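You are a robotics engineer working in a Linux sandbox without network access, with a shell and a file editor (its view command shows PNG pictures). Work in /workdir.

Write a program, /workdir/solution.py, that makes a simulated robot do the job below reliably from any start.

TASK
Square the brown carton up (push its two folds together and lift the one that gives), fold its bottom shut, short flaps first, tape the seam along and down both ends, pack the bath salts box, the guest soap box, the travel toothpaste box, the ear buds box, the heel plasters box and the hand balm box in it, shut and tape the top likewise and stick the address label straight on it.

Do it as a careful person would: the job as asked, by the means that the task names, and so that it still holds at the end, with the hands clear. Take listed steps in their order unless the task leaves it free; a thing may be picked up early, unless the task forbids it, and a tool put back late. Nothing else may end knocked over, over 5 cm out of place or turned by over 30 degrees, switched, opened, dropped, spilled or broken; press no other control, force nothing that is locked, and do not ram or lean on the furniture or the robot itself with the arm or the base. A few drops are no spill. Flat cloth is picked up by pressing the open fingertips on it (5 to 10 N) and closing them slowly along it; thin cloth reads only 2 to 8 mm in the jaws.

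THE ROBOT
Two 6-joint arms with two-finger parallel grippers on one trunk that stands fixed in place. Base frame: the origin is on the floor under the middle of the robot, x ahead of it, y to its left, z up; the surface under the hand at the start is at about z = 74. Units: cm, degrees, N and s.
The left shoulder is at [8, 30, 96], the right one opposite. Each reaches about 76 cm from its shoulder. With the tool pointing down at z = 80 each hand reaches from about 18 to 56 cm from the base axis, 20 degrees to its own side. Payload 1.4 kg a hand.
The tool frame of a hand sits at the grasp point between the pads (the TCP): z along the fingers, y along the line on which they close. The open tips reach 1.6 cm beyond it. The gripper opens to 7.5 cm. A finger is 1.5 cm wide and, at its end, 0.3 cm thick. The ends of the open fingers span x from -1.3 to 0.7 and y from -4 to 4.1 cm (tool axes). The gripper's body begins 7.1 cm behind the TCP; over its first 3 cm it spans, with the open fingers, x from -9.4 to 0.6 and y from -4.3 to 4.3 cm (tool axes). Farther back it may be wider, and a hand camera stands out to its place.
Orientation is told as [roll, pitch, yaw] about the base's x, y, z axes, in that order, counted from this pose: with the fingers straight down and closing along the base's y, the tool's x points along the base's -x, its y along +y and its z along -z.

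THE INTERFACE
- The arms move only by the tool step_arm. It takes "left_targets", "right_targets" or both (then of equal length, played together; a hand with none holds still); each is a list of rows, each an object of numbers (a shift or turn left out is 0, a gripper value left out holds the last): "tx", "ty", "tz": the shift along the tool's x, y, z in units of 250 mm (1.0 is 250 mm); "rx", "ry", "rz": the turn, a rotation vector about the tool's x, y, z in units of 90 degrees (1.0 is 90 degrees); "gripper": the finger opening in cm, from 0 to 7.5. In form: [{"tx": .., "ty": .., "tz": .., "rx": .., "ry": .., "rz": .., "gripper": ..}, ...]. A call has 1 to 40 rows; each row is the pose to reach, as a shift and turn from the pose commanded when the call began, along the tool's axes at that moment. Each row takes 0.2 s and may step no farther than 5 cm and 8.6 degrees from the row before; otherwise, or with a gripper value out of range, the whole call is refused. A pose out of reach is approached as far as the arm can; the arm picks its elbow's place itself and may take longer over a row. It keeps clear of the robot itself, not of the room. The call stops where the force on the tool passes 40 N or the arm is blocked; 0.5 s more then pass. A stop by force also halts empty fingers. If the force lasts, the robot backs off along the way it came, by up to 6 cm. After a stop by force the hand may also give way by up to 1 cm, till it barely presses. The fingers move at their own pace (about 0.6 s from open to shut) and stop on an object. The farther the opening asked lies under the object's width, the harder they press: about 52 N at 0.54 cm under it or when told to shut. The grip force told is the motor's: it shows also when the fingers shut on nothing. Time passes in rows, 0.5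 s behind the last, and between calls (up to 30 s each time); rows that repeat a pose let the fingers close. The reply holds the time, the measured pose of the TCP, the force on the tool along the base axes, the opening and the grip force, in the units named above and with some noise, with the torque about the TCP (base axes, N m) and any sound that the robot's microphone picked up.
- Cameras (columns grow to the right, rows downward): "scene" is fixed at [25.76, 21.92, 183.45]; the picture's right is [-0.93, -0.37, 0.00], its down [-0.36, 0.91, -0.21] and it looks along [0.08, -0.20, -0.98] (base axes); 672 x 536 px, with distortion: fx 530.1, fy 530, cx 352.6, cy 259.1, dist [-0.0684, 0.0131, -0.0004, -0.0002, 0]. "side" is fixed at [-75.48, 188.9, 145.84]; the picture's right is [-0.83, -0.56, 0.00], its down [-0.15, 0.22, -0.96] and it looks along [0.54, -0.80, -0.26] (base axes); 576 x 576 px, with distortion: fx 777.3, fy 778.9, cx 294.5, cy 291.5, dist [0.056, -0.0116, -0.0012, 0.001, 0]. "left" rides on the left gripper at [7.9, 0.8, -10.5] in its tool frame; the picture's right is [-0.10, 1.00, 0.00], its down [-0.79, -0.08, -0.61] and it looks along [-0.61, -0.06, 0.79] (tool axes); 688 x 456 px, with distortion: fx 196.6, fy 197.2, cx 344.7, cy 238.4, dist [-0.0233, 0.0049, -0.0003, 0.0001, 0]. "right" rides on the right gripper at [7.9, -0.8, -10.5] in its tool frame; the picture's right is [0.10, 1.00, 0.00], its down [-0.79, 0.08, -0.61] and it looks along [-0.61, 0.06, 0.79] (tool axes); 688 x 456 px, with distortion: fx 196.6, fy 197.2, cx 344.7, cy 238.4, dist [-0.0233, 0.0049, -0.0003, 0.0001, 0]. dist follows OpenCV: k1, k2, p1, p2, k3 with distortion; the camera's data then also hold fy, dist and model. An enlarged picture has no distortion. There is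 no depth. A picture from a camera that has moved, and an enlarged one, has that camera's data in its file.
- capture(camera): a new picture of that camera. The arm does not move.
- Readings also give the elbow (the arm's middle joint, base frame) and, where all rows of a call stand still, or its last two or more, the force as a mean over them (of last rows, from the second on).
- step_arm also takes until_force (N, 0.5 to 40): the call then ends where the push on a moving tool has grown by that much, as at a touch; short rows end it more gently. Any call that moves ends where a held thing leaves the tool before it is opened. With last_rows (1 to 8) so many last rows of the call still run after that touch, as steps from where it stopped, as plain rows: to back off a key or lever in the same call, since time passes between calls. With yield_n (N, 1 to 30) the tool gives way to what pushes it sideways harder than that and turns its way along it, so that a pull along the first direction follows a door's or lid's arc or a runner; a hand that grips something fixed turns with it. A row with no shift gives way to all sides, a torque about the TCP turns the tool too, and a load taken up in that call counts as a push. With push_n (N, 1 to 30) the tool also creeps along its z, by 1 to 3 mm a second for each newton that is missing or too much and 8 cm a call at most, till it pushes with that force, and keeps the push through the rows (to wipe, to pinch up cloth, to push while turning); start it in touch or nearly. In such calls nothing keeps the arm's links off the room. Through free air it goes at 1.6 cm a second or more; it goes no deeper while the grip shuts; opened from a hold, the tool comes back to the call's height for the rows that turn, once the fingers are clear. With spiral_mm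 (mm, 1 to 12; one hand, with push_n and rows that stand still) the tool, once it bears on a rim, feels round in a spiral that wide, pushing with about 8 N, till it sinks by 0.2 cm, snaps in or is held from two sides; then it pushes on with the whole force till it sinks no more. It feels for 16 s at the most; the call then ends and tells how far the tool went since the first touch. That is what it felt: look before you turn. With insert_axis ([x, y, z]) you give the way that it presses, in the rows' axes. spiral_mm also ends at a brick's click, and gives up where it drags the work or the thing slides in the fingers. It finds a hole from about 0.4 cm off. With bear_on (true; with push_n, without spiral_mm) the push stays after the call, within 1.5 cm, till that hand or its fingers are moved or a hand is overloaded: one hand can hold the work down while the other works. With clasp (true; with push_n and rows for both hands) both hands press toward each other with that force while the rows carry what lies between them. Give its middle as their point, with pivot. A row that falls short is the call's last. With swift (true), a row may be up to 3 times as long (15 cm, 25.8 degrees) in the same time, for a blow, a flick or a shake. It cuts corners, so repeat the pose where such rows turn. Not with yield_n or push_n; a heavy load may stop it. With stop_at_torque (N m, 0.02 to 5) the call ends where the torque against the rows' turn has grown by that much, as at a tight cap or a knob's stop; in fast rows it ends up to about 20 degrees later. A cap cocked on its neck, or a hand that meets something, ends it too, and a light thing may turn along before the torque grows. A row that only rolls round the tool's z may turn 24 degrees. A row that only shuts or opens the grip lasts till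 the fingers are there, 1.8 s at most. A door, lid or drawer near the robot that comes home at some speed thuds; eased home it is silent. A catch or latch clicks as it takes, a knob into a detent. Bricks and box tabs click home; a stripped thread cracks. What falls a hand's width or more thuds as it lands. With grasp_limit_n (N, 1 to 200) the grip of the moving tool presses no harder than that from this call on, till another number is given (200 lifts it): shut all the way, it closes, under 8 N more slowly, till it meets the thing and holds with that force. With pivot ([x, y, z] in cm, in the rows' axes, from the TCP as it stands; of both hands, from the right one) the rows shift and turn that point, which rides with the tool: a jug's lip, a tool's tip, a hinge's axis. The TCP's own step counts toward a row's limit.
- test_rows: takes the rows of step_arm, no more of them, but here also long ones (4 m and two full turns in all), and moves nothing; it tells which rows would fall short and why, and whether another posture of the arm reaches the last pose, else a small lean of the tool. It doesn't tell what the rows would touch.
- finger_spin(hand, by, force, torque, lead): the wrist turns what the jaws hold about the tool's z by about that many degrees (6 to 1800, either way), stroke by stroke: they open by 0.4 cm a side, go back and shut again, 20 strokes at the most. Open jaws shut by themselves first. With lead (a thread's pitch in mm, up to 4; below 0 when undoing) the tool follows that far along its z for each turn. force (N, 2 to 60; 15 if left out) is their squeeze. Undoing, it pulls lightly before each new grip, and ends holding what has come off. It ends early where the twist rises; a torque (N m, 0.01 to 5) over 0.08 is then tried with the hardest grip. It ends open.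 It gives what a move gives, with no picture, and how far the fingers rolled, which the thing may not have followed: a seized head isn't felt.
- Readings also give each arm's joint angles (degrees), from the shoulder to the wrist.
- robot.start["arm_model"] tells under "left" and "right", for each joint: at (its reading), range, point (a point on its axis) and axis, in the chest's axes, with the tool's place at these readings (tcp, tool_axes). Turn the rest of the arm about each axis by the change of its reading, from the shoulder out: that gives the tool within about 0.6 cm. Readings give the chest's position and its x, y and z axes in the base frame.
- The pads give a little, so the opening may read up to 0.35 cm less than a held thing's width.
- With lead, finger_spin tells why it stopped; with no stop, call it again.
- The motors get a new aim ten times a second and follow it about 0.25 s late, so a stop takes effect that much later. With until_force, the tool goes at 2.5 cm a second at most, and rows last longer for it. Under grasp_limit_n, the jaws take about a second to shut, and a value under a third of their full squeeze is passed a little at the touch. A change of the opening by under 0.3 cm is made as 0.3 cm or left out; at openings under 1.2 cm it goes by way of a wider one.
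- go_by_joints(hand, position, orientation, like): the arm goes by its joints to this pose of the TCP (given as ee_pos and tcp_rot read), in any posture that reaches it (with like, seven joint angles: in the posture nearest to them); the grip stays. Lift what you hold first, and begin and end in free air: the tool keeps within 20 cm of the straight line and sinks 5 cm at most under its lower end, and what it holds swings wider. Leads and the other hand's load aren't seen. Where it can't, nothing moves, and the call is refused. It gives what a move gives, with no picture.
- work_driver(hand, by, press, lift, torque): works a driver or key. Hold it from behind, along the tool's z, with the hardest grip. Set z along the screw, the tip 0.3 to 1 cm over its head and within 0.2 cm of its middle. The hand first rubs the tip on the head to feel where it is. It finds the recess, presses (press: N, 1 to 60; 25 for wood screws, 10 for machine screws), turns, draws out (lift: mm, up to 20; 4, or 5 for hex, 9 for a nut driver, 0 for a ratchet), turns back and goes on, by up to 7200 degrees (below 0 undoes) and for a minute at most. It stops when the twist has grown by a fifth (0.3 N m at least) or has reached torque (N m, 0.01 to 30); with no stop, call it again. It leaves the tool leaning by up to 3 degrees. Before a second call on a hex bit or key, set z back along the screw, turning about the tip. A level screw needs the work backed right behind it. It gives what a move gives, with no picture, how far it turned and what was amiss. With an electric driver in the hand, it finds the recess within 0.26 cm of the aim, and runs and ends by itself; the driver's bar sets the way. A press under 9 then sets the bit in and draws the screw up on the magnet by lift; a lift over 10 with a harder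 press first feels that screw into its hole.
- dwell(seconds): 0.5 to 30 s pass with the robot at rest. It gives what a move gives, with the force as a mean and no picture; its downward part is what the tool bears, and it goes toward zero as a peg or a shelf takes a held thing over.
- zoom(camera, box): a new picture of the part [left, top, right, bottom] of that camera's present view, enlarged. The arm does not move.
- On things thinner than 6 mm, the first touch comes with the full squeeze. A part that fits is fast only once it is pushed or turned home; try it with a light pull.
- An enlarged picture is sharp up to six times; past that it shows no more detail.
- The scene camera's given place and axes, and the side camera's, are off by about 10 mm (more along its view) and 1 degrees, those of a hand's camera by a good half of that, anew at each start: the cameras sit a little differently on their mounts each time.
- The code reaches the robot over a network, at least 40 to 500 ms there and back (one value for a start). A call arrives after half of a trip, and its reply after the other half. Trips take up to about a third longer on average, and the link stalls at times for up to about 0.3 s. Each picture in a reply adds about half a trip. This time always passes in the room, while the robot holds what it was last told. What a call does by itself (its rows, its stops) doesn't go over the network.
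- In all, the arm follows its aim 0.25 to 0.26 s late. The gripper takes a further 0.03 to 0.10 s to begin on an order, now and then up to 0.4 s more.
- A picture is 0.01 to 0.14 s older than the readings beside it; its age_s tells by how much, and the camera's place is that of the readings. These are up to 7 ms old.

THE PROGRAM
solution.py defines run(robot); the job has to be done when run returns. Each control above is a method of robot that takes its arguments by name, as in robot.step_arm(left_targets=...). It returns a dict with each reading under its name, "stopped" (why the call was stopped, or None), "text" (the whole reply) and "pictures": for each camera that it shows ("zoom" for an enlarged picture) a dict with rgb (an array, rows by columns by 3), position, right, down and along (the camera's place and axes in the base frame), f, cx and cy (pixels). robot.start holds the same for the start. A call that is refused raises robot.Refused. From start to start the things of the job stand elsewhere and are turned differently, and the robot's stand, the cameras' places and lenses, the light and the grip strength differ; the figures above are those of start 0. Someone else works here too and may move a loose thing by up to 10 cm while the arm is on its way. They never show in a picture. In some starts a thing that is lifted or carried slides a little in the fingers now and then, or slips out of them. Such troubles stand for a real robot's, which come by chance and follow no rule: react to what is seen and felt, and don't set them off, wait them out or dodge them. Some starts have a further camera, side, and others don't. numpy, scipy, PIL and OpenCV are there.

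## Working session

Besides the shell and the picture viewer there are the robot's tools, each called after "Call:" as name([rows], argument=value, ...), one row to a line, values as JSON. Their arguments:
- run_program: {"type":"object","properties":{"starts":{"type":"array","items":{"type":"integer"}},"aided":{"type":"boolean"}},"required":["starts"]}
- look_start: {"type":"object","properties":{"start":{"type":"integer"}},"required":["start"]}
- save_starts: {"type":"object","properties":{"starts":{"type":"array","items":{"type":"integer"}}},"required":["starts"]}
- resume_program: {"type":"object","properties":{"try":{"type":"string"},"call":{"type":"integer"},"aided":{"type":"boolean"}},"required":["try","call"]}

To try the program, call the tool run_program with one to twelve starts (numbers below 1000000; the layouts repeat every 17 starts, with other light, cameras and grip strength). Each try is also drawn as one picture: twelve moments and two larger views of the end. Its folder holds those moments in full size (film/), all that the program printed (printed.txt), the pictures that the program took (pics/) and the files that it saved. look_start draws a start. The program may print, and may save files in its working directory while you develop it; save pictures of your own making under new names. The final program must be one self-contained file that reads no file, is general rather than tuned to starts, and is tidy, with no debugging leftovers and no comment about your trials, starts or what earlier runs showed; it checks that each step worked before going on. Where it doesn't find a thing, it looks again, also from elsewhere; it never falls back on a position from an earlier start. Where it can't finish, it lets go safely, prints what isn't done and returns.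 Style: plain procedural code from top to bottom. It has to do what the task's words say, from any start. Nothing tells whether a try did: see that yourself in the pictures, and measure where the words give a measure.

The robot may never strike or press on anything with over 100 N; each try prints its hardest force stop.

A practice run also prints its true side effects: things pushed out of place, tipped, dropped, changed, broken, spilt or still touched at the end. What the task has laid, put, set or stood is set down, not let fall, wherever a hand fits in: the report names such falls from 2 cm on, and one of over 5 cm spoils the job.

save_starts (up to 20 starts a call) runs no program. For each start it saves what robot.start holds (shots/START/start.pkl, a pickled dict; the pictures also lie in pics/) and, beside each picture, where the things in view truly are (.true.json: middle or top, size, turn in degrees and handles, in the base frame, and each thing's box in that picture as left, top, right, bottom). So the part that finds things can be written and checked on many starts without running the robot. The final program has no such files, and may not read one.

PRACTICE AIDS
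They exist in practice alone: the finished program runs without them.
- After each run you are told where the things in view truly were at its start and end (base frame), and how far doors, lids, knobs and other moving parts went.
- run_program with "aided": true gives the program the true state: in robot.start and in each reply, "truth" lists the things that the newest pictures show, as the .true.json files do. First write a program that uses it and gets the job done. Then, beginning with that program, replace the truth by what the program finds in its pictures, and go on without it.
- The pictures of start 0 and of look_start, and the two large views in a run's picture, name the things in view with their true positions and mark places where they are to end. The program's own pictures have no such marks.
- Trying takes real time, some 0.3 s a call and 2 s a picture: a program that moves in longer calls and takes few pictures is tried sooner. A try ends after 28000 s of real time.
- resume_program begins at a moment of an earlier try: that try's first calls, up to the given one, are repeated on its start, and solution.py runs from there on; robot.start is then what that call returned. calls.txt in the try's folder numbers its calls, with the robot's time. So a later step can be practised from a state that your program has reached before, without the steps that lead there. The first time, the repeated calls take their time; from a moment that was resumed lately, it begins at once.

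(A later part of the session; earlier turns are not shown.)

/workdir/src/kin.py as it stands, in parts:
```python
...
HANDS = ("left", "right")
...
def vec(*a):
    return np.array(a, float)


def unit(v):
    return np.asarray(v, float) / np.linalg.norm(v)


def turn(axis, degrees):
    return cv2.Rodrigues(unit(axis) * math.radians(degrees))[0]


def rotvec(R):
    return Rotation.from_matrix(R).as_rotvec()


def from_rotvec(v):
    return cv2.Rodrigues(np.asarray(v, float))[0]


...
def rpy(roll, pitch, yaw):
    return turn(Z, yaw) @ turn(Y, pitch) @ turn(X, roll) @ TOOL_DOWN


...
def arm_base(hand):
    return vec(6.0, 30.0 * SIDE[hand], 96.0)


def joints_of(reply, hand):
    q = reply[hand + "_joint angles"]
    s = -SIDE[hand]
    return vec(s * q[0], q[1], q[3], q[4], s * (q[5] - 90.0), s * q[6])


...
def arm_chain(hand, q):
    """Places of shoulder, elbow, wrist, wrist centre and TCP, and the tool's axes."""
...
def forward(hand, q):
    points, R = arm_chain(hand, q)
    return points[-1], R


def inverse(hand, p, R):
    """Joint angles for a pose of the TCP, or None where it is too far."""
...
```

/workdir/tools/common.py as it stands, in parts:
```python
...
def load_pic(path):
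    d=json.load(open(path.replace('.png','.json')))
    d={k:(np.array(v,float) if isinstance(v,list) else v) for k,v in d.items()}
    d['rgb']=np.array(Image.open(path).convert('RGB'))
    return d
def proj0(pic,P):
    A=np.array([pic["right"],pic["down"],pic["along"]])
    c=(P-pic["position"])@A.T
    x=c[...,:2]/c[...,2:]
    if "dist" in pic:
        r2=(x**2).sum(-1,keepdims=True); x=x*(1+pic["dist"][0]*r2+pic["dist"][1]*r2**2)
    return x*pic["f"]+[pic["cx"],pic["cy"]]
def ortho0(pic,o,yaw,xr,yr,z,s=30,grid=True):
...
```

Call:
run_program(starts=[5,3,9], aided=true)

```text
start 5: the program ran to its end; ended at 138 s after 160 calls; force stops 0; side effects: none; picture: runs/006_start5/film.png
truly, at the start (base frame, cm): brown carton middle [50.3, 3.5, 74.2], turned -90.0 degrees; bath salts box middle [52.3, 31.6, 76.0], turned -140.0 degrees; brown carton inside top [45.8, 3.5, 81.8], turned -90.0 degrees; guest soap box middle [43.6, 20.6, 75.5], turned 149.0 degrees; travel toothpaste box middle [70.2, 3.2, 75.4], turned -93.0 degrees; ear buds box middle [60.4, -30.4, 75.9], turned 28.0 degrees; heel plasters box middle [54.5, 46.1, 75.2], turned -149.0 degrees; hand balm box middle [46.7, -31.2, 76.0], turned -75.0 degrees; address label middle [69.8, 25.5, 81.5], turned -74.0 degrees; brown carton back bottom flap middle [41.3, -11.5, 75.1], turned to 0.0 degrees (shut 90.0, open 0.0); brown carton right bottom flap middle [41.7, -15.0, 74.4], turned to -0.0 degrees (shut 90.0, open 0.0); brown carton back wall middle [50.2, -11.5, 75.1], turned to 178.0 degrees (shut 90.0, open 0.0); brown carton front bottom flap middle [41.4, 3.5, 74.2], turned to 0.0 degrees (shut 90.0, open 0.0); brown carton left bottom flap middle [41.8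, 7.0, 74.8], turned to 0.0 degrees (shut 90.0, open 0.0); brown carton left wall middle [50.3, 7.0, 74.8], turned to 2.0 degrees (shut 90.0, open 0.0); brown carton back top flap middle [59.1, -11.5, 75.1], turned to 0.0 degrees (shut 90.0, open 0.0)
truly, at the end (base frame, cm): brown carton middle [50.3, 3.5, 74.2], turned -90.0 degrees; bath salts box middle [52.3, 31.6, 76.0], turned -140.0 degrees; brown carton inside top [45.8, 3.5, 81.8], turned -90.0 degrees; guest soap box middle [43.6, 20.6, 75.5], turned 149.0 degrees; travel toothpaste box middle [70.2, 3.2, 75.4], turned -93.0 degrees; ear buds box middle [60.4, -30.4, 75.9], turned 28.0 degrees; heel plasters box middle [54.5, 46.1, 75.2], turned -149.0 degrees; hand balm box middle [46.7, -31.2, 76.0], turned -75.0 degrees; address label middle [69.8, 25.5, 81.5], turned -74.0 degrees
truly, parts that move: brown carton back bottom flap turns from 90 (shut) to 0 (open) degrees: 0 at the start, 0 to 0 on the way, 0 at the end; brown carton right bottom flap turns from 90 (shut) to 0 (open) degrees: -0 at the start, -0 to -0 on the way, -0 at the end; brown carton back wall turns from 90 (shut) to 0 (open) degrees: 178 at the start, 178 to 178 on the way, 178 at the end; brown carton front bottom flap turns from 90 (shut) to 0 (open) degrees: 0 at the start, 0 to 0 on the way, 0 at the end; brown carton left bottom flap turns from 90 (shut) to 0 (open) degrees: 0 at the start, 0 to 0 on the way, 0 at the end; brown carton left wall turns from 90 (shut) to 0 (open) degrees: 2 at the start, 2 to 2 on the way, 2 at the end; brown carton back top flap turns from 90 (shut) to 0 (open) degrees: 0 at the start, 0 to 0 on the way, 0 at the end; brown carton left top flap turns from 90 (shut) to 0 (open) degrees: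 0 at the start, 0 to 0 on the way, 0 at the end
== checkpoint end at call 160 t=137.9

start 3: the program ran to its end; ended at 213 s after 160 calls; force stops 0; side effects: none; picture: runs/006_start3/film.png
truly, at the start (base frame, cm): brown carton middle [43.6, 1.1, 74.2], turned -86.0 degrees; bath salts box middle [46.0, 23.7, 76.0], turned 5.0 degrees; brown carton inside top [39.2, 0.8, 81.8], turned -86.0 degrees; guest soap box middle [47.3, 33.7, 75.5], turned 4.0 degrees; travel toothpaste box middle [63.1, 9.1, 75.4], turned -94.0 degrees; ear buds box middle [66.1, -11.2, 75.9], turned 135.0 degrees; heel plasters box middle [33.7, 30.7, 75.2], turned 24.0 degrees; hand balm box middle [33.7, -32.5, 76.0], turned 17.0 degrees; address label middle [58.7, 35.6, 81.5], turned -112.0 degrees; brown carton back bottom flap middle [35.7, -14.4, 75.1], turned to 0.0 degrees (shut 90.0, open 0.0); brown carton back wall middle [44.6, -13.8, 75.1], turned to 178.0 degrees (shut 90.0, open 0.0); brown carton front bottom flap middle [34.8, 0.6, 74.2], turned to 0.0 degrees (shut 90.0, open 0.0); brown carton left bottom flap middle [34.9, 4.1, 74.8], turned to 0.0 degrees (shut 90.0, open 0.0); brown carton left wall middle [43.4, 4.6, 74.8], turned to 2.0 degrees (shut 90.0, open 0.0); brown carton back top flap middle [53.5, -13.3, 75.1], turned to 0.0 degrees (shut 90.0, open 0.0); brown carton front top flap middle [52.5, 1.7, 74.2], turned to 0.0 degrees (shut 90.0, open 0.0)
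truly, at the end (base frame, cm): brown carton middle [43.6, 1.1, 74.2], turned -86.0 degrees; bath salts box middle [46.0, 23.7, 76.0], turned 5.0 degrees; brown carton inside top [39.2, 0.8, 81.8], turned -86.0 degrees; guest soap box middle [47.3, 33.7, 75.5], turned 4.0 degrees; travel toothpaste box middle [63.1, 9.1, 75.4], turned -94.0 degrees; ear buds box middle [66.1, -11.2, 75.9], turned 135.0 degrees; heel plasters box middle [33.7, 30.7, 75.2], turned 24.0 degrees; hand balm box middle [33.7, -32.5, 76.0], turned 17.0 degrees; address label middle [58.7, 35.6, 81.5], turned -112.0 degrees
truly, parts that move: brown carton back bottom flap turns from 90 (shut) to 0 (open) degrees: 0 at the start, 0 to 0 on the way, 0 at the end; brown carton back wall turns from 90 (shut) to 0 (open) degrees: 178 at the start, 178 to 178 on the way, 178 at the end; brown carton front bottom flap turns from 90 (shut) to 0 (open) degrees: 0 at the start, 0 to 0 on the way, 0 at the end; brown carton left bottom flap turns from 90 (shut) to 0 (open) degrees: 0 at the start, 0 to 0 on the way, 0 at the end; brown carton left wall turns from 90 (shut) to 0 (open) degrees: 2 at the start, 2 to 2 on the way, 2 at the end; brown carton back top flap turns from 90 (shut) to 0 (open) degrees: 0 at the start, 0 to 0 on the way, 0 at the end; brown carton front top flap turns from 90 (shut) to 0 (open) degrees: 0 at the start, 0 to 0 on the way, 0 at the end; brown carton left top flap turns from 90 (shut) to 0 (open) degrees: 0 at the start, 0 to 0 on the way, 0 at the end
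== checkpoint end at call 160 t=211.8

start 9: the program ran to its end; ended at 142 s after 160 calls; force stops 0; side effects: none; picture: runs/006_start9/film.png
truly, at the start (base frame, cm): brown carton middle [40.7, -9.2, 74.2], turned -97.0 degrees; bath salts box middle [35.6, 24.6, 76.0], turned 100.0 degrees; brown carton inside top [36.3, -8.6, 81.8], turned -97.0 degrees; guest soap box middle [64.8, 3.6, 75.5], turned -128.0 degrees; travel toothpaste box middle [42.5, 38.5, 75.4], turned 46.0 degrees; ear buds box middle [59.1, -33.4, 75.9], turned -145.0 degrees; heel plasters box middle [36.3, 8.7, 75.2], turned 22.0 degrees; hand balm box middle [32.0, -40.3, 76.0], turned -104.0 degrees; address label middle [58.5, 24.9, 81.5], turned -98.0 degrees; brown carton left bottom flap middle [32.8, -4.6, 74.8], turned to 0.0 degrees (shut 90.0, open 0.0); brown carton back bottom flap middle [30.0, -22.9, 75.1], turned to 0.0 degrees (shut 90.0, open 0.0); brown carton front bottom flap middle [31.9, -8.0, 74.2], turned to 0.0 degrees (shut 90.0, open 0.0); brown carton back wall middle [38.8, -24.1, 75.1], turned to 178.0 degrees (shut 90.0, open 0.0); brown carton right bottom flap middle [29.9, -26.4, 74.4], turned to -0.0 degrees (shut 90.0, open 0.0); brown carton left wall middle [41.2, -5.7, 74.8], turned to 2.0 degrees (shut 90.0, open 0.0); brown carton back top flap middle [47.6, -25.2, 75.1], turned to 0.0 degrees (shut 90.0, open 0.0)
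truly, at the end (base frame, cm): brown carton middle [40.7, -9.2, 74.2], turned -97.0 degrees; bath salts box middle [35.6, 24.6, 76.0], turned 100.0 degrees; brown carton inside top [36.3, -8.6, 81.8], turned -97.0 degrees; guest soap box middle [64.8, 3.6, 75.5], turned -128.0 degrees; travel toothpaste box middle [42.5, 38.5, 75.4], turned 46.0 degrees; ear buds box middle [59.1, -33.4, 75.9], turned -145.0 degrees; heel plasters box middle [36.3, 8.7, 75.2], turned 22.0 degrees; hand balm box middle [32.0, -40.3, 76.0], turned -104.0 degrees; address label middle [58.5, 24.9, 81.5], turned -98.0 degrees; brown carton right bottom flap middle [29.9, -26.4, 74.4], turned to -0.0 degrees (shut 90.0, open 0.0)
truly, parts that move: brown carton left bottom flap turns from 90 (shut) to 0 (open) degrees: 0 at the start, 0 to 0 on the way, 0 at the end; brown carton back bottom flap turns from 90 (shut) to 0 (open) degrees: 0 at the start, 0 to 0 on the way, 0 at the end; brown carton front bottom flap turns from 90 (shut) to 0 (open) degrees: 0 at the start, 0 to 0 on the way, 0 at the end; brown carton back wall turns from 90 (shut) to 0 (open) degrees: 178 at the start, 178 to 178 on the way, 178 at the end; brown carton right bottom flap turns from 90 (shut) to 0 (open) degrees: -0 at the start, -0 to -0 on the way, -0 at the end; brown carton left wall turns from 90 (shut) to 0 (open) degrees: 2 at the start, 2 to 2 on the way, 2 at the end; brown carton back top flap turns from 90 (shut) to 0 (open) degrees: 0 at the start, 0 to 0 on the way, 0 at the end; brown carton left top flap turns from 90 (shut) to 0 (open) degrees: 0 at the start, 0 to 0 on the way, 0 at the end
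== checkpoint end at call 160 t=142.2
```

```bash
cd /workdir; ls runs
```

```text
002_start5
003_start5
004_start5
005_start12
006_start3
006_start5
006_start9
```

```bash
cd /workdir; cat > tools/fit0.py <<'EOF'
exec(open('/workdir/tools/common.py').read())
def box_edges(c,size,yaw,cam,top_only=False):
    R=turn(Z,yaw);h=np.array(size)/2;c=np.array(c,float)
    l=R.T@(cam-c); out=[]
    for a in range(3):
        b,d=(a+1)%3,(a+2)%3
        for sb in(-1,1):
            for sd in (-1,1):
                vb=sb*l[b]>h[b];vd=sd*l[d]>h[d]
                if vb==vd: continue   # silhouette only
                p=np.zeros(3);p[b]=sb*h[b];p[d]=sd*h[d];q=p.copy();p[a]=-h[a];q[a]=h[a]
                if p[2]<0 and q[2]<0: continue
                out.append((c+R@p,c+R@q))
    return out
def carton_edges(c,yaw):
    R=turn(Z,yaw);o=np.array([c[0],c[1],74.])
    E=[((4.3,12.45,1.25),(25.8,12.45,1.25)),((4.3,-12.45,1.25),(25.8,-12.45,1.25)),((25.8,-12.4,1.25),(25.8,-5.3,1.25)),((25.8,12.4,1.25),(25.8,5.3,1.25)),
       ((-10.8,-12.4,0.3),(-10.8,-5.3,0.3)),((-10.8,12.4,0.3),(-10.8,5.3,0.3))]
    return [(o+R@vec(*a),o+R@vec(*b)) for a,b in E]
def moved(pic,x):
    R=from_rotvec(np.radians(x[3:6]))
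    d=dict(pic);d['position']=pic['position']+x[:3]
    for k in('right','down','along'): d[k]=R@pic[k]
    return d
def sample(E,ds=0.5):
    P=[];T=[]
    for a,b in E:
        n=max(2,int(np.linalg.norm(b-a)/ds))
        for t in (np.arange(n)+0.5)/n*0.9+0.05: P.append(a+t*(b-a));T.append(unit(b-a))
    return np.array(P),np.array(T)
def lab(pic):
    if 'lab' not in pic:
        L=np.log(cv2.GaussianBlur(pic['rgb'].astype(np.float32),(0,0),0.6)+12)
        pic['lab']=np.dstack([L.mean(2)*0.5,(L[...,0]-L[...,1])*2,(L[...,1]-L[...,2])*1.5])
    return pic['lab']
def profile(pic,cam,P,T,r,st=0.5):
    u=proj0(cam,P);t=proj0(cam,P+0.05*T)-u;t/=np.linalg.norm(t,axis=1,keepdims=True)+1e-9;n=np.c_[-t[:,1],t[:,0]]
    s=np.arange(-r,r+1e-6,st)
    g=(u[:,None]+s[None,:,None]*n[:,None]).astype(np.float32)
    v=cv2.remap(lab(pic),g[...,0],g[...,1],cv2.INTER_LINEAR,borderMode=cv2.BORDER_REPLICATE)
    G=np.linalg.norm(ndimage.gaussian_filter1d(v,0.7/st,axis=1,order=1,mode='nearest'),axis=2)/st
    H,W=pic['rgb'].shape[:2]
    ok=(u[:,0]>2)&(u[:,0]<W-3)&(u[:,1]>2)&(u[:,1]<H-3)&((P-cam['position'])@cam['along']>3)
    if 'mask' in pic:
        ok&=~pic['mask'][np.clip(u[:,1],0,H-1).astype(int),np.clip(u[:,0],0,W-1).astype(int)]
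    return u,n,s,G,ok
def refine(pic,P,T,x,radii=(8,5,3,2,2),prior=(3,3,3,8,8,8)):
    for r in radii:
        u,n,s,G,ok=profile(pic,moved(pic,x),P,T,r)
        k=np.clip((G*(1-0.4*(s/r)**2)).argmax(1),1,len(s)-2);i=np.arange(len(P))
        a,b,c=G[i,k-1],G[i,k],G[i,k+1];d=s[k]+0.5*np.clip(0.5*(a-c)/np.minimum(a-2*b+c,-1e-9),-1,1)
        ok&=b>0.02
        tg=(u+d[:,None]*n)[ok];nn=n[ok];PP=P[ok]
        f=lambda x:np.r_[((proj0(moved(pic,x),PP)-tg)*nn).sum(1),x/np.array(prior)*0.3]
        res=least_squares(f,x,loss='cauchy',f_scale=max(0.3,r/6));x=res.x
    e=f(x)[:-6]
    return x,np.median(abs(e)),(abs(e)<0.7).sum()
def coarse(pic,P,T):
    L=cv2.GaussianBlur(lab(pic),(0,0),2.5)
    gx=cv2.Sobel(L,cv2.CV_32F,1,0)/8;gy=cv2.Sobel(L,cv2.CV_32F,0,1)/8
    u,n,s,G,ok=profile(pic,pic,P,T,1)
    P=P[ok];n=n[ok];H,W=gx.shape[:2];best=[]
    if 'mask' in pic: m=cv2.dilate(pic['mask'].astype(np.uint8),np.ones((7,7)))>0; gx[m]=0;gy[m]=0
    for a in np.arange(-7.5,7.6,1.5):
      for b in np.arange(-7.5,7.6,1.5):
        for c in np.arange(-7.5,7.6,1.5):
            x=vec(0,0,0,a,b,c);u=np.round(proj0(moved(pic,x),P)).astype(int)
            i=np.clip(u[:,1],0,H-1);j=np.clip(u[:,0],0,W-1)
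            g=np.linalg.norm(gx[i,j]*n[:,:1]+gy[i,j]*n[:,1:],axis=1)
            best.append((np.minimum(g,0.04).sum(),a,b,c))
    best.sort(reverse=True)
    return [vec(0,0,0,*b[1:]) for b in best[:4]]
def all_edges(truth,cam):
    E=carton_edges(truth['brown carton']['centre'],truth['brown carton']['yaw'])
    for k,t in truth.items():
        if k.endswith('box'): E+=box_edges(t['centre'],t['size'],t['yaw'],cam)
    t=truth['address label'];R=turn(Z,t['yaw']);c=np.array(t['centre'])
    q=[c+R@vec(a*3.8,b*5.7,0) for a,b in((1,1),(1,-1),(-1,-1),(-1,1))]
    return E+[(q[i],q[i-1]) for i in range(4)]
def draw(pic,cam,P,s=2):
    im=cv2.resize(pic['rgb'],None,fx=s,fy=s)
    for u in proj0(cam,P):
        if abs(u).max()<3000: cv2.circle(im,(int((u[0]+0.5)*s),int((u[1]+0.5)*s)),1,(0,255,0),-1)
    return im
EOF
cat > tmp/o.py <<'EOF'
exec(open('tools/fit0.py').read())
log,sc,truth=pickle.load(open('runs/006_start5/log.pkl','rb'))
E=all_edges(truth,sc['position'])
P,T=sample(E[6:])
x0=coarse(sc,P,T)[0]
x,e,n=refine(sc,P,T,x0,prior=(1,1,1,1,1,1));print(x,e,n,len(P))
z=load_pic('runs/002_start5/pics/013_zoom.png')
c=truth['brown carton']
Image.fromarray(ortho0(moved(z,x),c['centre'],c['yaw'],(-13,28),(-14,14),75.2,36)).save('tmp/a.png')
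EOF
python3 tmp/o.py
```

```text
[ 1.42  0.17  1.03  0.27  0.72 -0.5 ] 0.33635017287615376 258 300
```

View /workdir/tmp/a.png

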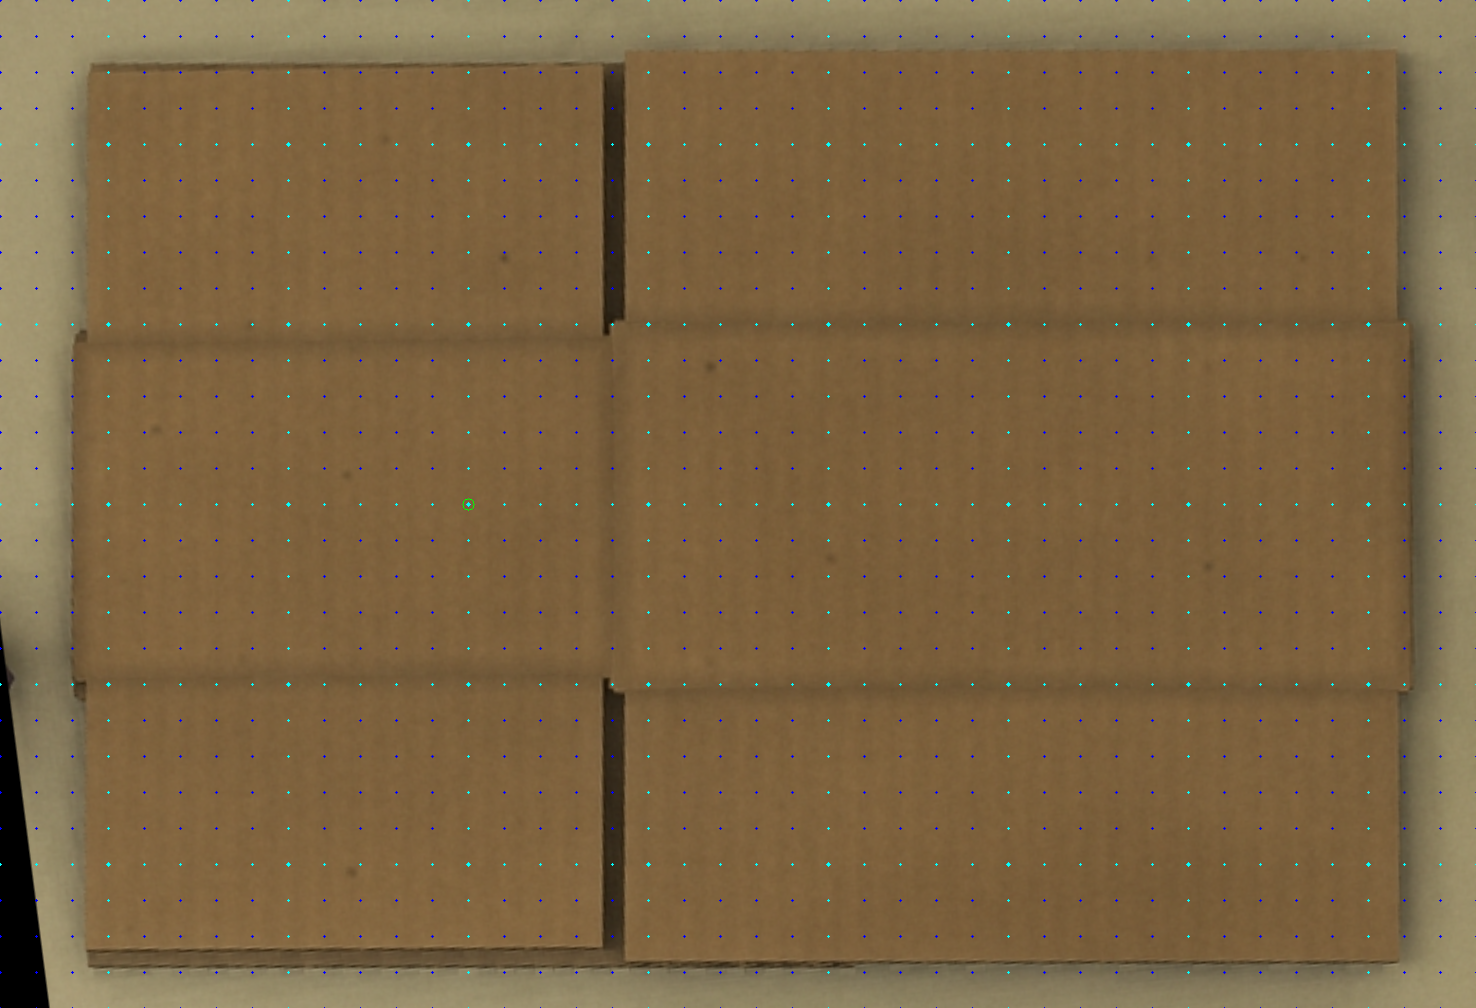

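```bash
cd /workdir; sed -i 's/12\.45/12.62/g; s/25\.8,/25.73,/g; s/-10\.8,/-10.68,/g' tools/fit0.py; cat > tmp/o.py <<'EOF'
exec(open('tools/fit0.py').read())
for s in (5,3,9):
  log,sc,truth=pickle.load(open(f'runs/006_start{s}/log.pkl','rb'))
  out=[];ims=[]
  for h in HANDS:
    L=[l for l in log if l['hand']==h]
    m=np.percentile([l['pic']['rgb'].mean(2) for l in L],85,axis=0)<75
    m=cv2.dilate(m.astype(np.uint8),np.ones((9,9)))>0
    for l in L:
        pic=l['pic'];pic['mask']=m
        P,T=sample(all_edges(truth,pic['position']))
        rs=[refine(pic,P,T,x0) for x0 in coarse(pic,P,T)[:2]]
        x,e,n=max(rs,key=lambda r:r[2])
        q=joints_of(l['now'],h);p,R=np.array(l['now'][h+'_ee_pos']),rpy(*l['now'][h+'_tcp_rot'])
        dR=from_rotvec(np.radians(x[3:]));tcp=pic['position']+x[:3]+dR@(p-pic['position'])
        qt=inverse(h,tcp,dR@R)
        if s==5: print(h[0],q.round(0),'dtcp',(tcp-p).round(1),'dR',x[3:].round(1),'dq',(qt-q).round(1),round(e,2),n)
        out.append(dict(hand=h,q=q,p=p,R=R,cam=pic['position'],x=x,e=e,n=n,aim=l['aim']))
        ims.append(draw(pic,moved(pic,x),P,1))
  pickle.dump(out,open(f'tmp/cal{s}.pkl','wb'))
  if s==5: Image.fromarray(np.vstack([np.hstack(ims[0:2]),np.hstack(ims[30:32])])).save('tmp/a.png')
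EOF
time python3 tmp/o.py | awk 'NR%2==0'
```

```text
l [-50.  16.  84.  71.   1.  90.] dtcp [0.7 0.9 1.1] dR [ 0.6 -1.8  0. ] dq [ 0.9 -1.  -0.6  1.  -1.6  1.2] 0.2 171
l [-40.  29.  65.  63.  -3.  46.] dtcp [-0.7  1.1  0.9] dR [ 1.3 -1.5  0.2] dq [-0.3 -3.2  3.1 -0.2 -2.   0.4] 0.13 220
l [-59.  21.  87.  38. -30. -50.] dtcp [-1.8 -0.4  0.1] dR [ 0.8 -1.4  0.4] dq [-3.2 -0.7  1.1  1.1 -3.4 -2.5] 0.33 322
l [-30. -23. 136.  31. -16. -19.] dtcp [-1.7 -0.1  0.4] dR [ 1.  -1.2  0.6] dq [-4.3 -3.7  1.3  3.  -4.1 -3.3] 0.25 346
l [ -7.  30.  90.  44.  27. -58.] dtcp [-0.9 -0.4  1.1] dR [ 1.6 -0.5  0.4] dq [-1.3 -3.1  1.4  0.9 -2.1 -1.3] 0.26 247
l [-42. -16. 147.   5.   6.  91.] dtcp [0.9 3.4 0. ] dR [-1.5 -0.8 -0.2] dq [ 9.3 -4.4  3.6  0.3  7.2  6.5] 0.23 192
l [ -4.   7. 115.  39.  12.   1.] dtcp [-1.5  0.1  0.8] dR [ 1.6 -0.6  0.1] dq [-0.9 -4.3  2.6  1.1 -1.9 -0.5] 0.2 333
l [-10.  -6. 137.  21.  29. -53.] dtcp [-1.3 -0.2  0.9] dR [ 1.5 -0.8  0.4] dq [-1.9 -4.8  1.3  2.4 -2.5 -1.4] 0.15 257
l [  9.  24. 104.  55.  40. -54.] dtcp [-0.5 -0.4  0.9] dR [ 1.6 -0.7 -0.5] dq [-1.  -2.6  0.4  0.8 -1.5 -0.7] 0.21 288
l [-24. -15. 144.   7.  18. -72.] dtcp [-1.3 -0.4  0.7] dR [ 1.1 -1.1  1.2] dq [-3.6 -4.5  1.1  2.2 -4.4 -2.4] 0.11 279
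l [-22.   8.  91.  74.  17.  67.] dtcp [-0.   1.4  0.9] dR [ 1.7 -1.2 -0.1] dq [ 1.1 -1.3 -0.6  1.8 -1.9  1.4] 0.19 234
l [-22. -14. 132.  32.   5. -83.] dtcp [-0.9 -1.   1.1] dR [ 1.4 -1.1  0.6] dq [-4.5 -2.3 -1.   2.7 -3.9 -3.5] 0.18 255
l [-12.  -2. 124.  36.  28. -59.] dtcp [-1.1 -0.4  1. ] dR [ 1.6 -1.   0.4] dq [-2.2 -4.   0.6  1.8 -2.7 -1.9] 0.21 244
r [  6.  51.  54.  78. -36.  72.] dtcp [-0.2 -0.2 -0.6] dR [-1.7 -3.7 -0. ] dq [ 0.3 -4.3  7.6 -7.1  2.1  0.4] 0.26 188
r [ 46.  -6. 128.  31.  -4. -69.] dtcp [-0.6  1.3 -0.3] dR [ 1.8 -3.2 -0. ] dq [ 3.5 -1.   3.3 -5.8  2.7  2.7] 0.64 132
r [ -8.  32.  82.  67. -18. -26.] dtcp [0.8 0.6 0.3] dR [-0.6 -3.  -0.4] dq [ 1.  -1.6  1.3 -3.2  0.3  1.4] 0.3 199
r [ 13. -28. 139.  26. -40. -84.] dtcp [-0.3 -1.   1.9] dR [ 0.9 -1.3  0.8] dq [-3.6 -2.  -2.8  5.6 -3.5 -3.6] 0.5 158
r [ 30.  30.  65.  76. -16.   0.] dtcp [0.7 1.  0.2] dR [ 0.1 -3.2 -0.2] dq [ 1.2 -0.3 -0.3 -2.6  1.7  1.2] 0.21 202
r [ 12.  -6. 124.  33. -19. -76.] dtcp [-0.2  0.8  1.2] dR [ 0.5 -2.2  0.1] dq [ 1.6 -2.4  0.4 -0.7  0.6  1.4] 0.19 205
r [-11.   6. 110.  50. -38. -67.] dtcp [0.  0.6 1. ] dR [-0.6 -2.9 -0.3] dq [ 1.2 -3.2  1.9 -2.6  0.4  1.7] 0.32 289
r [ 12.  -2. 113.  53. -10.  51.] dtcp [ 1.  -0.1  0.8] dR [-0.7 -2.4 -0.2] dq [ 0.1 -0.1 -1.6 -0.4  1.3 -0.2] 0.25 245
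r [46. 38. 60. 74. 32. 17.] dtcp [0.5 1.1 0.5] dR [ 1.  -2.5  0.4] dq [ 1.   0.5 -1.7 -1.   1.2  0.5] 0.28 246
r [44. 20. 73. 75. 17. 47.] dtcp [0.9 0.6 0.9] dR [ 0.7 -2.3  0.1] dq [ 0.2  0.6 -2.5 -0.4  1.2 -0.2] 0.35 296
r [ 33.  27.  66.  77. -19. -31.] dtcp [0.6 0.  0.7] dR [ 1.4 -2.3  0.1] dq [-0.4 -1.2  0.3 -1.6 -0.1 -0.7] 0.27 191
r [ 59.   2. 107.  37.  28.  71.] dtcp [0.  0.2 0.9] dR [ 0.9 -2.8 -0.3] dq [ 1.  -1.5  0.7 -1.5  2.4  0.1] 0.29 335
r [  -9.    9.  116.   30.  -39. -102.] dtcp [-0.7  0.8  1. ] dR [-0.2 -2.5  0.2] dq [ 1.  -3.9  3.4 -2.7  0.3  1. ] 0.49 257
real	0m29.302s
user	0m28.754s
sys	0m0.732s
```

View /workdir/tmp/a.png

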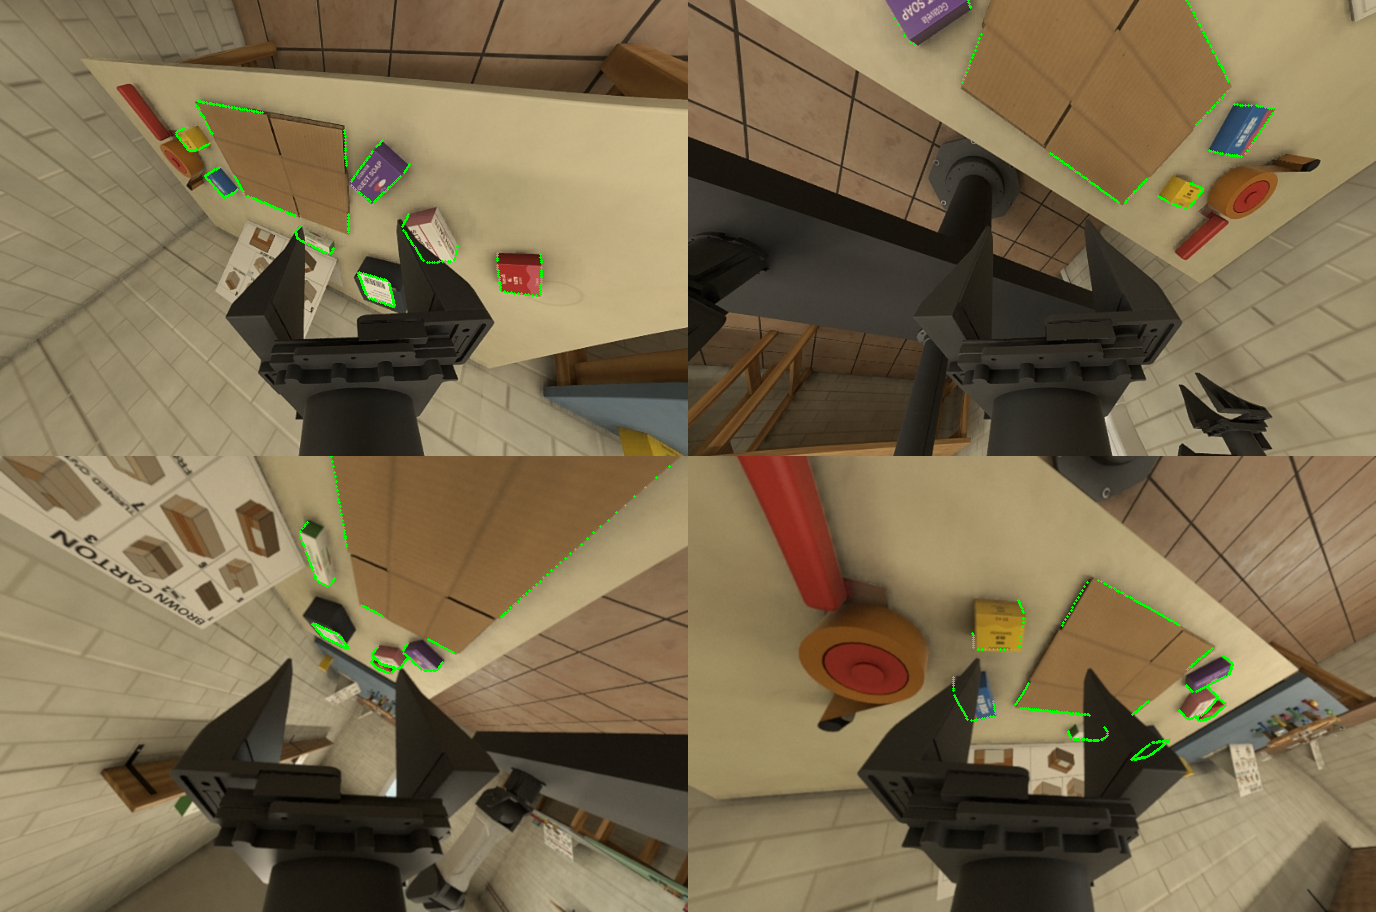

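```bash
cd /workdir; cat > tmp/o.py <<'EOF'
exec(open('tools/fit0.py').read())
def torques(h,q):
    pts,R=arm_chain(h,q); sh,el,wr,ce,tcp=pts
    A=turn(Z,q[0]);B=A@turn(Y,q[1]+q[2]+q[3]-180)
    ms=[(1.3,(sh+el)/2),(1.0,(el+wr)/2),(0.4,(wr+ce)/2),(1.0,ce+R@vec(0.3,0,6))]
    def t(o,ax,k): return sum(np.cross((c-o)/100,vec(0,0,-9.8*m))@ax for m,c in ms[k:])
    return vec(0,t(sh,A@Y,0),t(el,A@Y,1),t(wr,A@Y,2),t(ce,-B@X,3),t(ce,R@Z,3))
def model(x,d,mode):
    h=d['hand'];q=inverse(h,d['p'],d['R']);tq=d['tq']
    dq=x[:6].copy()
    if 'k' in mode: dq[1:5]+=x[12:16]*tq[1:5]
    if 's' in mode: dq[1:5]+=x[16:20]*np.tanh(tq[1:5]/0.1)
    if 'g' in mode: dq+=x[20:26]*np.radians(q-vec(0,10,100,45,0,0))
    if 'f' in mode: dq+=x[32:38]*d['dir']
    p,R=forward(h,q+dq)
    if 'b' in mode:
        Rb=from_rotvec(np.radians(x[29:32])); p=arm_base(h)+x[26:29]+Rb@(p-arm_base(h));R=Rb@R
    cl=d['R'].T@(d['cam']-d['p'])
    cam=p+R@(cl+x[6:9]); dR=R@from_rotvec(np.radians(x[9:12]))@d['R'].T
    return np.r_[cam-d['cam'],np.degrees(rotvec(dR))]
for s in (5,3,9):
  D=pickle.load(open(f'tmp/cal{s}.pkl','rb'))
  for h in HANDS:
    L=[d for d in D if d['hand']==h]
    for i,d in enumerate(L): d['tq']=torques(h,d['q']); d['dir']=np.sign(d['q']-L[i-1]['q'])
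    L=[d for d in L[1:] if d['e']<0.36 and d['n']>170]
    for mode in ('','k','ks','kg','kb','kf'):
        f=lambda x:np.r_[np.concatenate([model(x,d,mode)-d['x'] for d in L]),x*0.03]
        r=least_squares(f,np.zeros(38),loss='soft_l1',f_scale=0.2);x=r.x
        e=f(x)[:-38].reshape(-1,6)
        ex={'':[],'k':x[12:16],'ks':x[12:20],'kg':x[20:26],'kb':x[26:32],'kf':x[32:38]}[mode]
        print(s,h[0],len(L),f'{mode:3}',(1.48*np.median(abs(e),0)).round(2),(x[:6].round(1),x[6:12].round(1)) if mode in('k','') else '',np.round(ex,1))
EOF
time python3 tmp/o.py | sed 's/array//g; s/  */ /g'
```

```text
5 l 25 [0.28 0.19 0.17 0.22 0.21 0.22] (([-0.7, 0.1, 0.2, -0.7, -2. , 0.8]), ([ 1.2, -0.6, -1.3, -0.1, -0. , -1.2])) []
5 l 25 k [0.28 0.18 0.18 0.2 0.15 0.21] (([-0.7, -0.2, -1.3, -0.7, -2. , 0.8]), ([ 1.2, -0.5, -1.2, -0. , -0. , -1.1])) [0. 0.3 0.1 0.2]
5 l 25 ks [0.29 0.19 0.18 0.21 0.14 0.17] [ 0. 0.2 0. -0.8 -0.1 -0.4 0.4 0.3]
5 l 25 kg [0.26 0.22 0.15 0.2 0.19 0.25] [ 0. -2.7 -0. 0.7 -1.1 -0. ]
5 l 25 kb [0.17 0.14 0.16 0.13 0.17 0.17] [ 0. -0.2 0.3 -0. -0.6 -0.2]
5 l 25 kf [0.31 0.21 0.17 0.2 0.14 0.19] [-0.1 0. -0.1 -0. -0.1 -0.1]
5 r 18 [0.26 0.19 0.4 0.27 0.41 0.3 ] (([ 0.3, -1.4, 1.3, -2.1, 0.7, 0.2]), ([-0.7, 0.4, -0.1, 0.2, -0.7, -0.2])) []
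5 r 18 k [0.2 0.2 0.27 0.17 0.46 0.28] (([ 0.4, -2.4, -0.8, -2. , 0.7, 0.2]), ([-0.6, 0.4, 0. , 0.3, -0.7, -0.1])) [0.1 0.4 0.5 0.2]
5 r 18 ks [0.23 0.18 0.27 0.19 0.4 0.28] [ 0.1 0.3 -0.1 0.5 -1.1 -0.1 0.3 -0.1]
5 r 18 kg [0.22 0.16 0.34 0.17 0.4 0.18] [ 0.5 -5.2 0.2 0.3 -0.4 0.1]
5 r 18 kb [0.22 0.15 0.31 0.15 0.46 0.15] [-0.4 0.2 0.5 -0.1 -0.8 -0. ]
5 r 18 kf [0.17 0.15 0.2 0.14 0.43 0.17] [ 0.1 -0.3 -0.7 -0.6 -0. -0. ]
3 l 20 [0.24 0.18 0.12 0.24 0.29 0.28] (([-0.3, 0.5, -0.6, 0.3, -0.3, 3.4]), ([-0.7, 0.6, 1. , -0.7, -0.5, 0.7])) []
3 l 20 k [0.23 0.16 0.13 0.24 0.3 0.27] (([-0.3, 0.3, -0.8, 0.2, -0.4, 3.4]), ([-0.7, 0.6, 1. , -0.7, -0.5, 0.8])) [0. 0. 0.4 0. ]
3 l 20 ks [0.25 0.16 0.14 0.21 0.18 0.29] [ 0. -0.1 0.1 -0.7 0.2 -0.2 0.4 0.2]
3 l 20 kg [0.21 0.17 0.13 0.24 0.31 0.21] [ 0. -2.7 -0.1 0.2 -1. 0.1]
3 l 20 kb [0.16 0.14 0.09 0.08 0.26 0.16] [-0.3 -0.1 0.5 -0.3 -1. 0. ]
3 l 20 kf [0.19 0.17 0.12 0.19 0.27 0.22] [-0.1 0.1 -0. 0. -0.1 0. ]
3 r 19 [0.26 0.26 0.28 0.29 0.39 0.23] (([-0.2, -0.8, 1.3, -0.7, 1. , 3.7]), ([-1.1, 0.7, 0.8, 0.2, -0.5, 2.9])) []
3 r 19 k [0.34 0.31 0.22 0.19 0.38 0.2 ] (([-0.1, -1.2, 2.7, -1.2, 1. , 3.8]), ([-1. , 0.6, 0.8, 0.3, -0.4, 2.9])) [ 0. -0.3 1.1 -0.6]
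3 r 19 ks [0.31 0.31 0.23 0.18 0.32 0.17] [ 0. -0.3 0.9 -1.5 -0.5 1.4 0.3 0.2]
3 r 19 kg [0.21 0.24 0.23 0.19 0.38 0.18] [-0.1 -5.2 -1.1 -0.8 1. -0.1]
3 r 19 kb [0.15 0.15 0.21 0.17 0.26 0.14] [ 0.2 -0.6 -0.1 0. -0.8 0.2]
3 r 19 kf [0.16 0.21 0.21 0.16 0.44 0.14] [-0. -0.7 -0.8 -0.3 -0.1 -0. ]
9 l 19 [0.32 0.36 0.24 0.3 0.39 0.25] (([-1.2, -1.2, 1.4, -2. , -3.2, -1. ]), ([-0.1, -0.7, -0.4, 0.2, 0.1, -2.5])) []
9 l 19 k [0.27 0.41 0.2 0.17 0.27 0.19] (([-1.3, -2. , -0.1, -1.7, -3.4, -1.2]), ([-0.2, -0.5, -0.3, 0.2, 0.1, -2.4])) [ 0.1 0.3 0.1 -0.6]
9 l 19 ks [0.25 0.39 0.22 0.2 0.19 0.21] [ 0.1 0.2 -0. -1.9 -1. 0.2 0.6 0.3]
9 l 19 kg [0.22 0.35 0.16 0.16 0.22 0.28] [ 0.2 -5.9 -0.4 -1.2 -0.5 -0.1]
9 l 19 kb [0.18 0.12 0.17 0.14 0.28 0.22] [-0.7 -0.3 0.2 0.1 -0.8 -0.2]
9 l 19 kf [0.28 0.4 0.19 0.26 0.25 0.19] [-0. 0. 0. 0.1 -0.1 -0.1]
9 r 15 [0.08 0.09 0.13 0.12 0.18 0.21] (([ 0.8, 0.1, -0.1, -0.6, 1.6, -1.1]), ([ 1.7, 0.4, -1. , -0.5, 0.3, -0.3])) []
9 r 15 k [0.09 0.1 0.14 0.1 0.16 0.2 ] (([ 0.8, -0.3, 0.4, -0.6, 1.6, -1. ]), ([ 1.7, 0.4, -1. , -0.5, 0.3, -0.3])) [ 0. -0.1 0.3 0.1]
9 r 15 ks [0.09 0.1 0.14 0.1 0.14 0.2 ] [ 0. -0.1 0.3 0. -0.1 0.2 0.8 0. ]
9 r 15 kg [0.15 0.15 0.12 0.09 0.18 0.13] [-0.2 -3.1 0.1 -0.6 -0.4 0.2]
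9 r 15 kb [0.15 0.15 0.15 0.12 0.12 0.12] [-0.2 0.1 0.7 -0.3 -0.1 0.2]
9 r 15 kf [0.15 0.14 0.14 0.14 0.14 0.16] [-0.1 0.2 0.2 0.1 0. 0. ]
real	0m39.312s
user	0m39.471s
sys	0m0.036s
```

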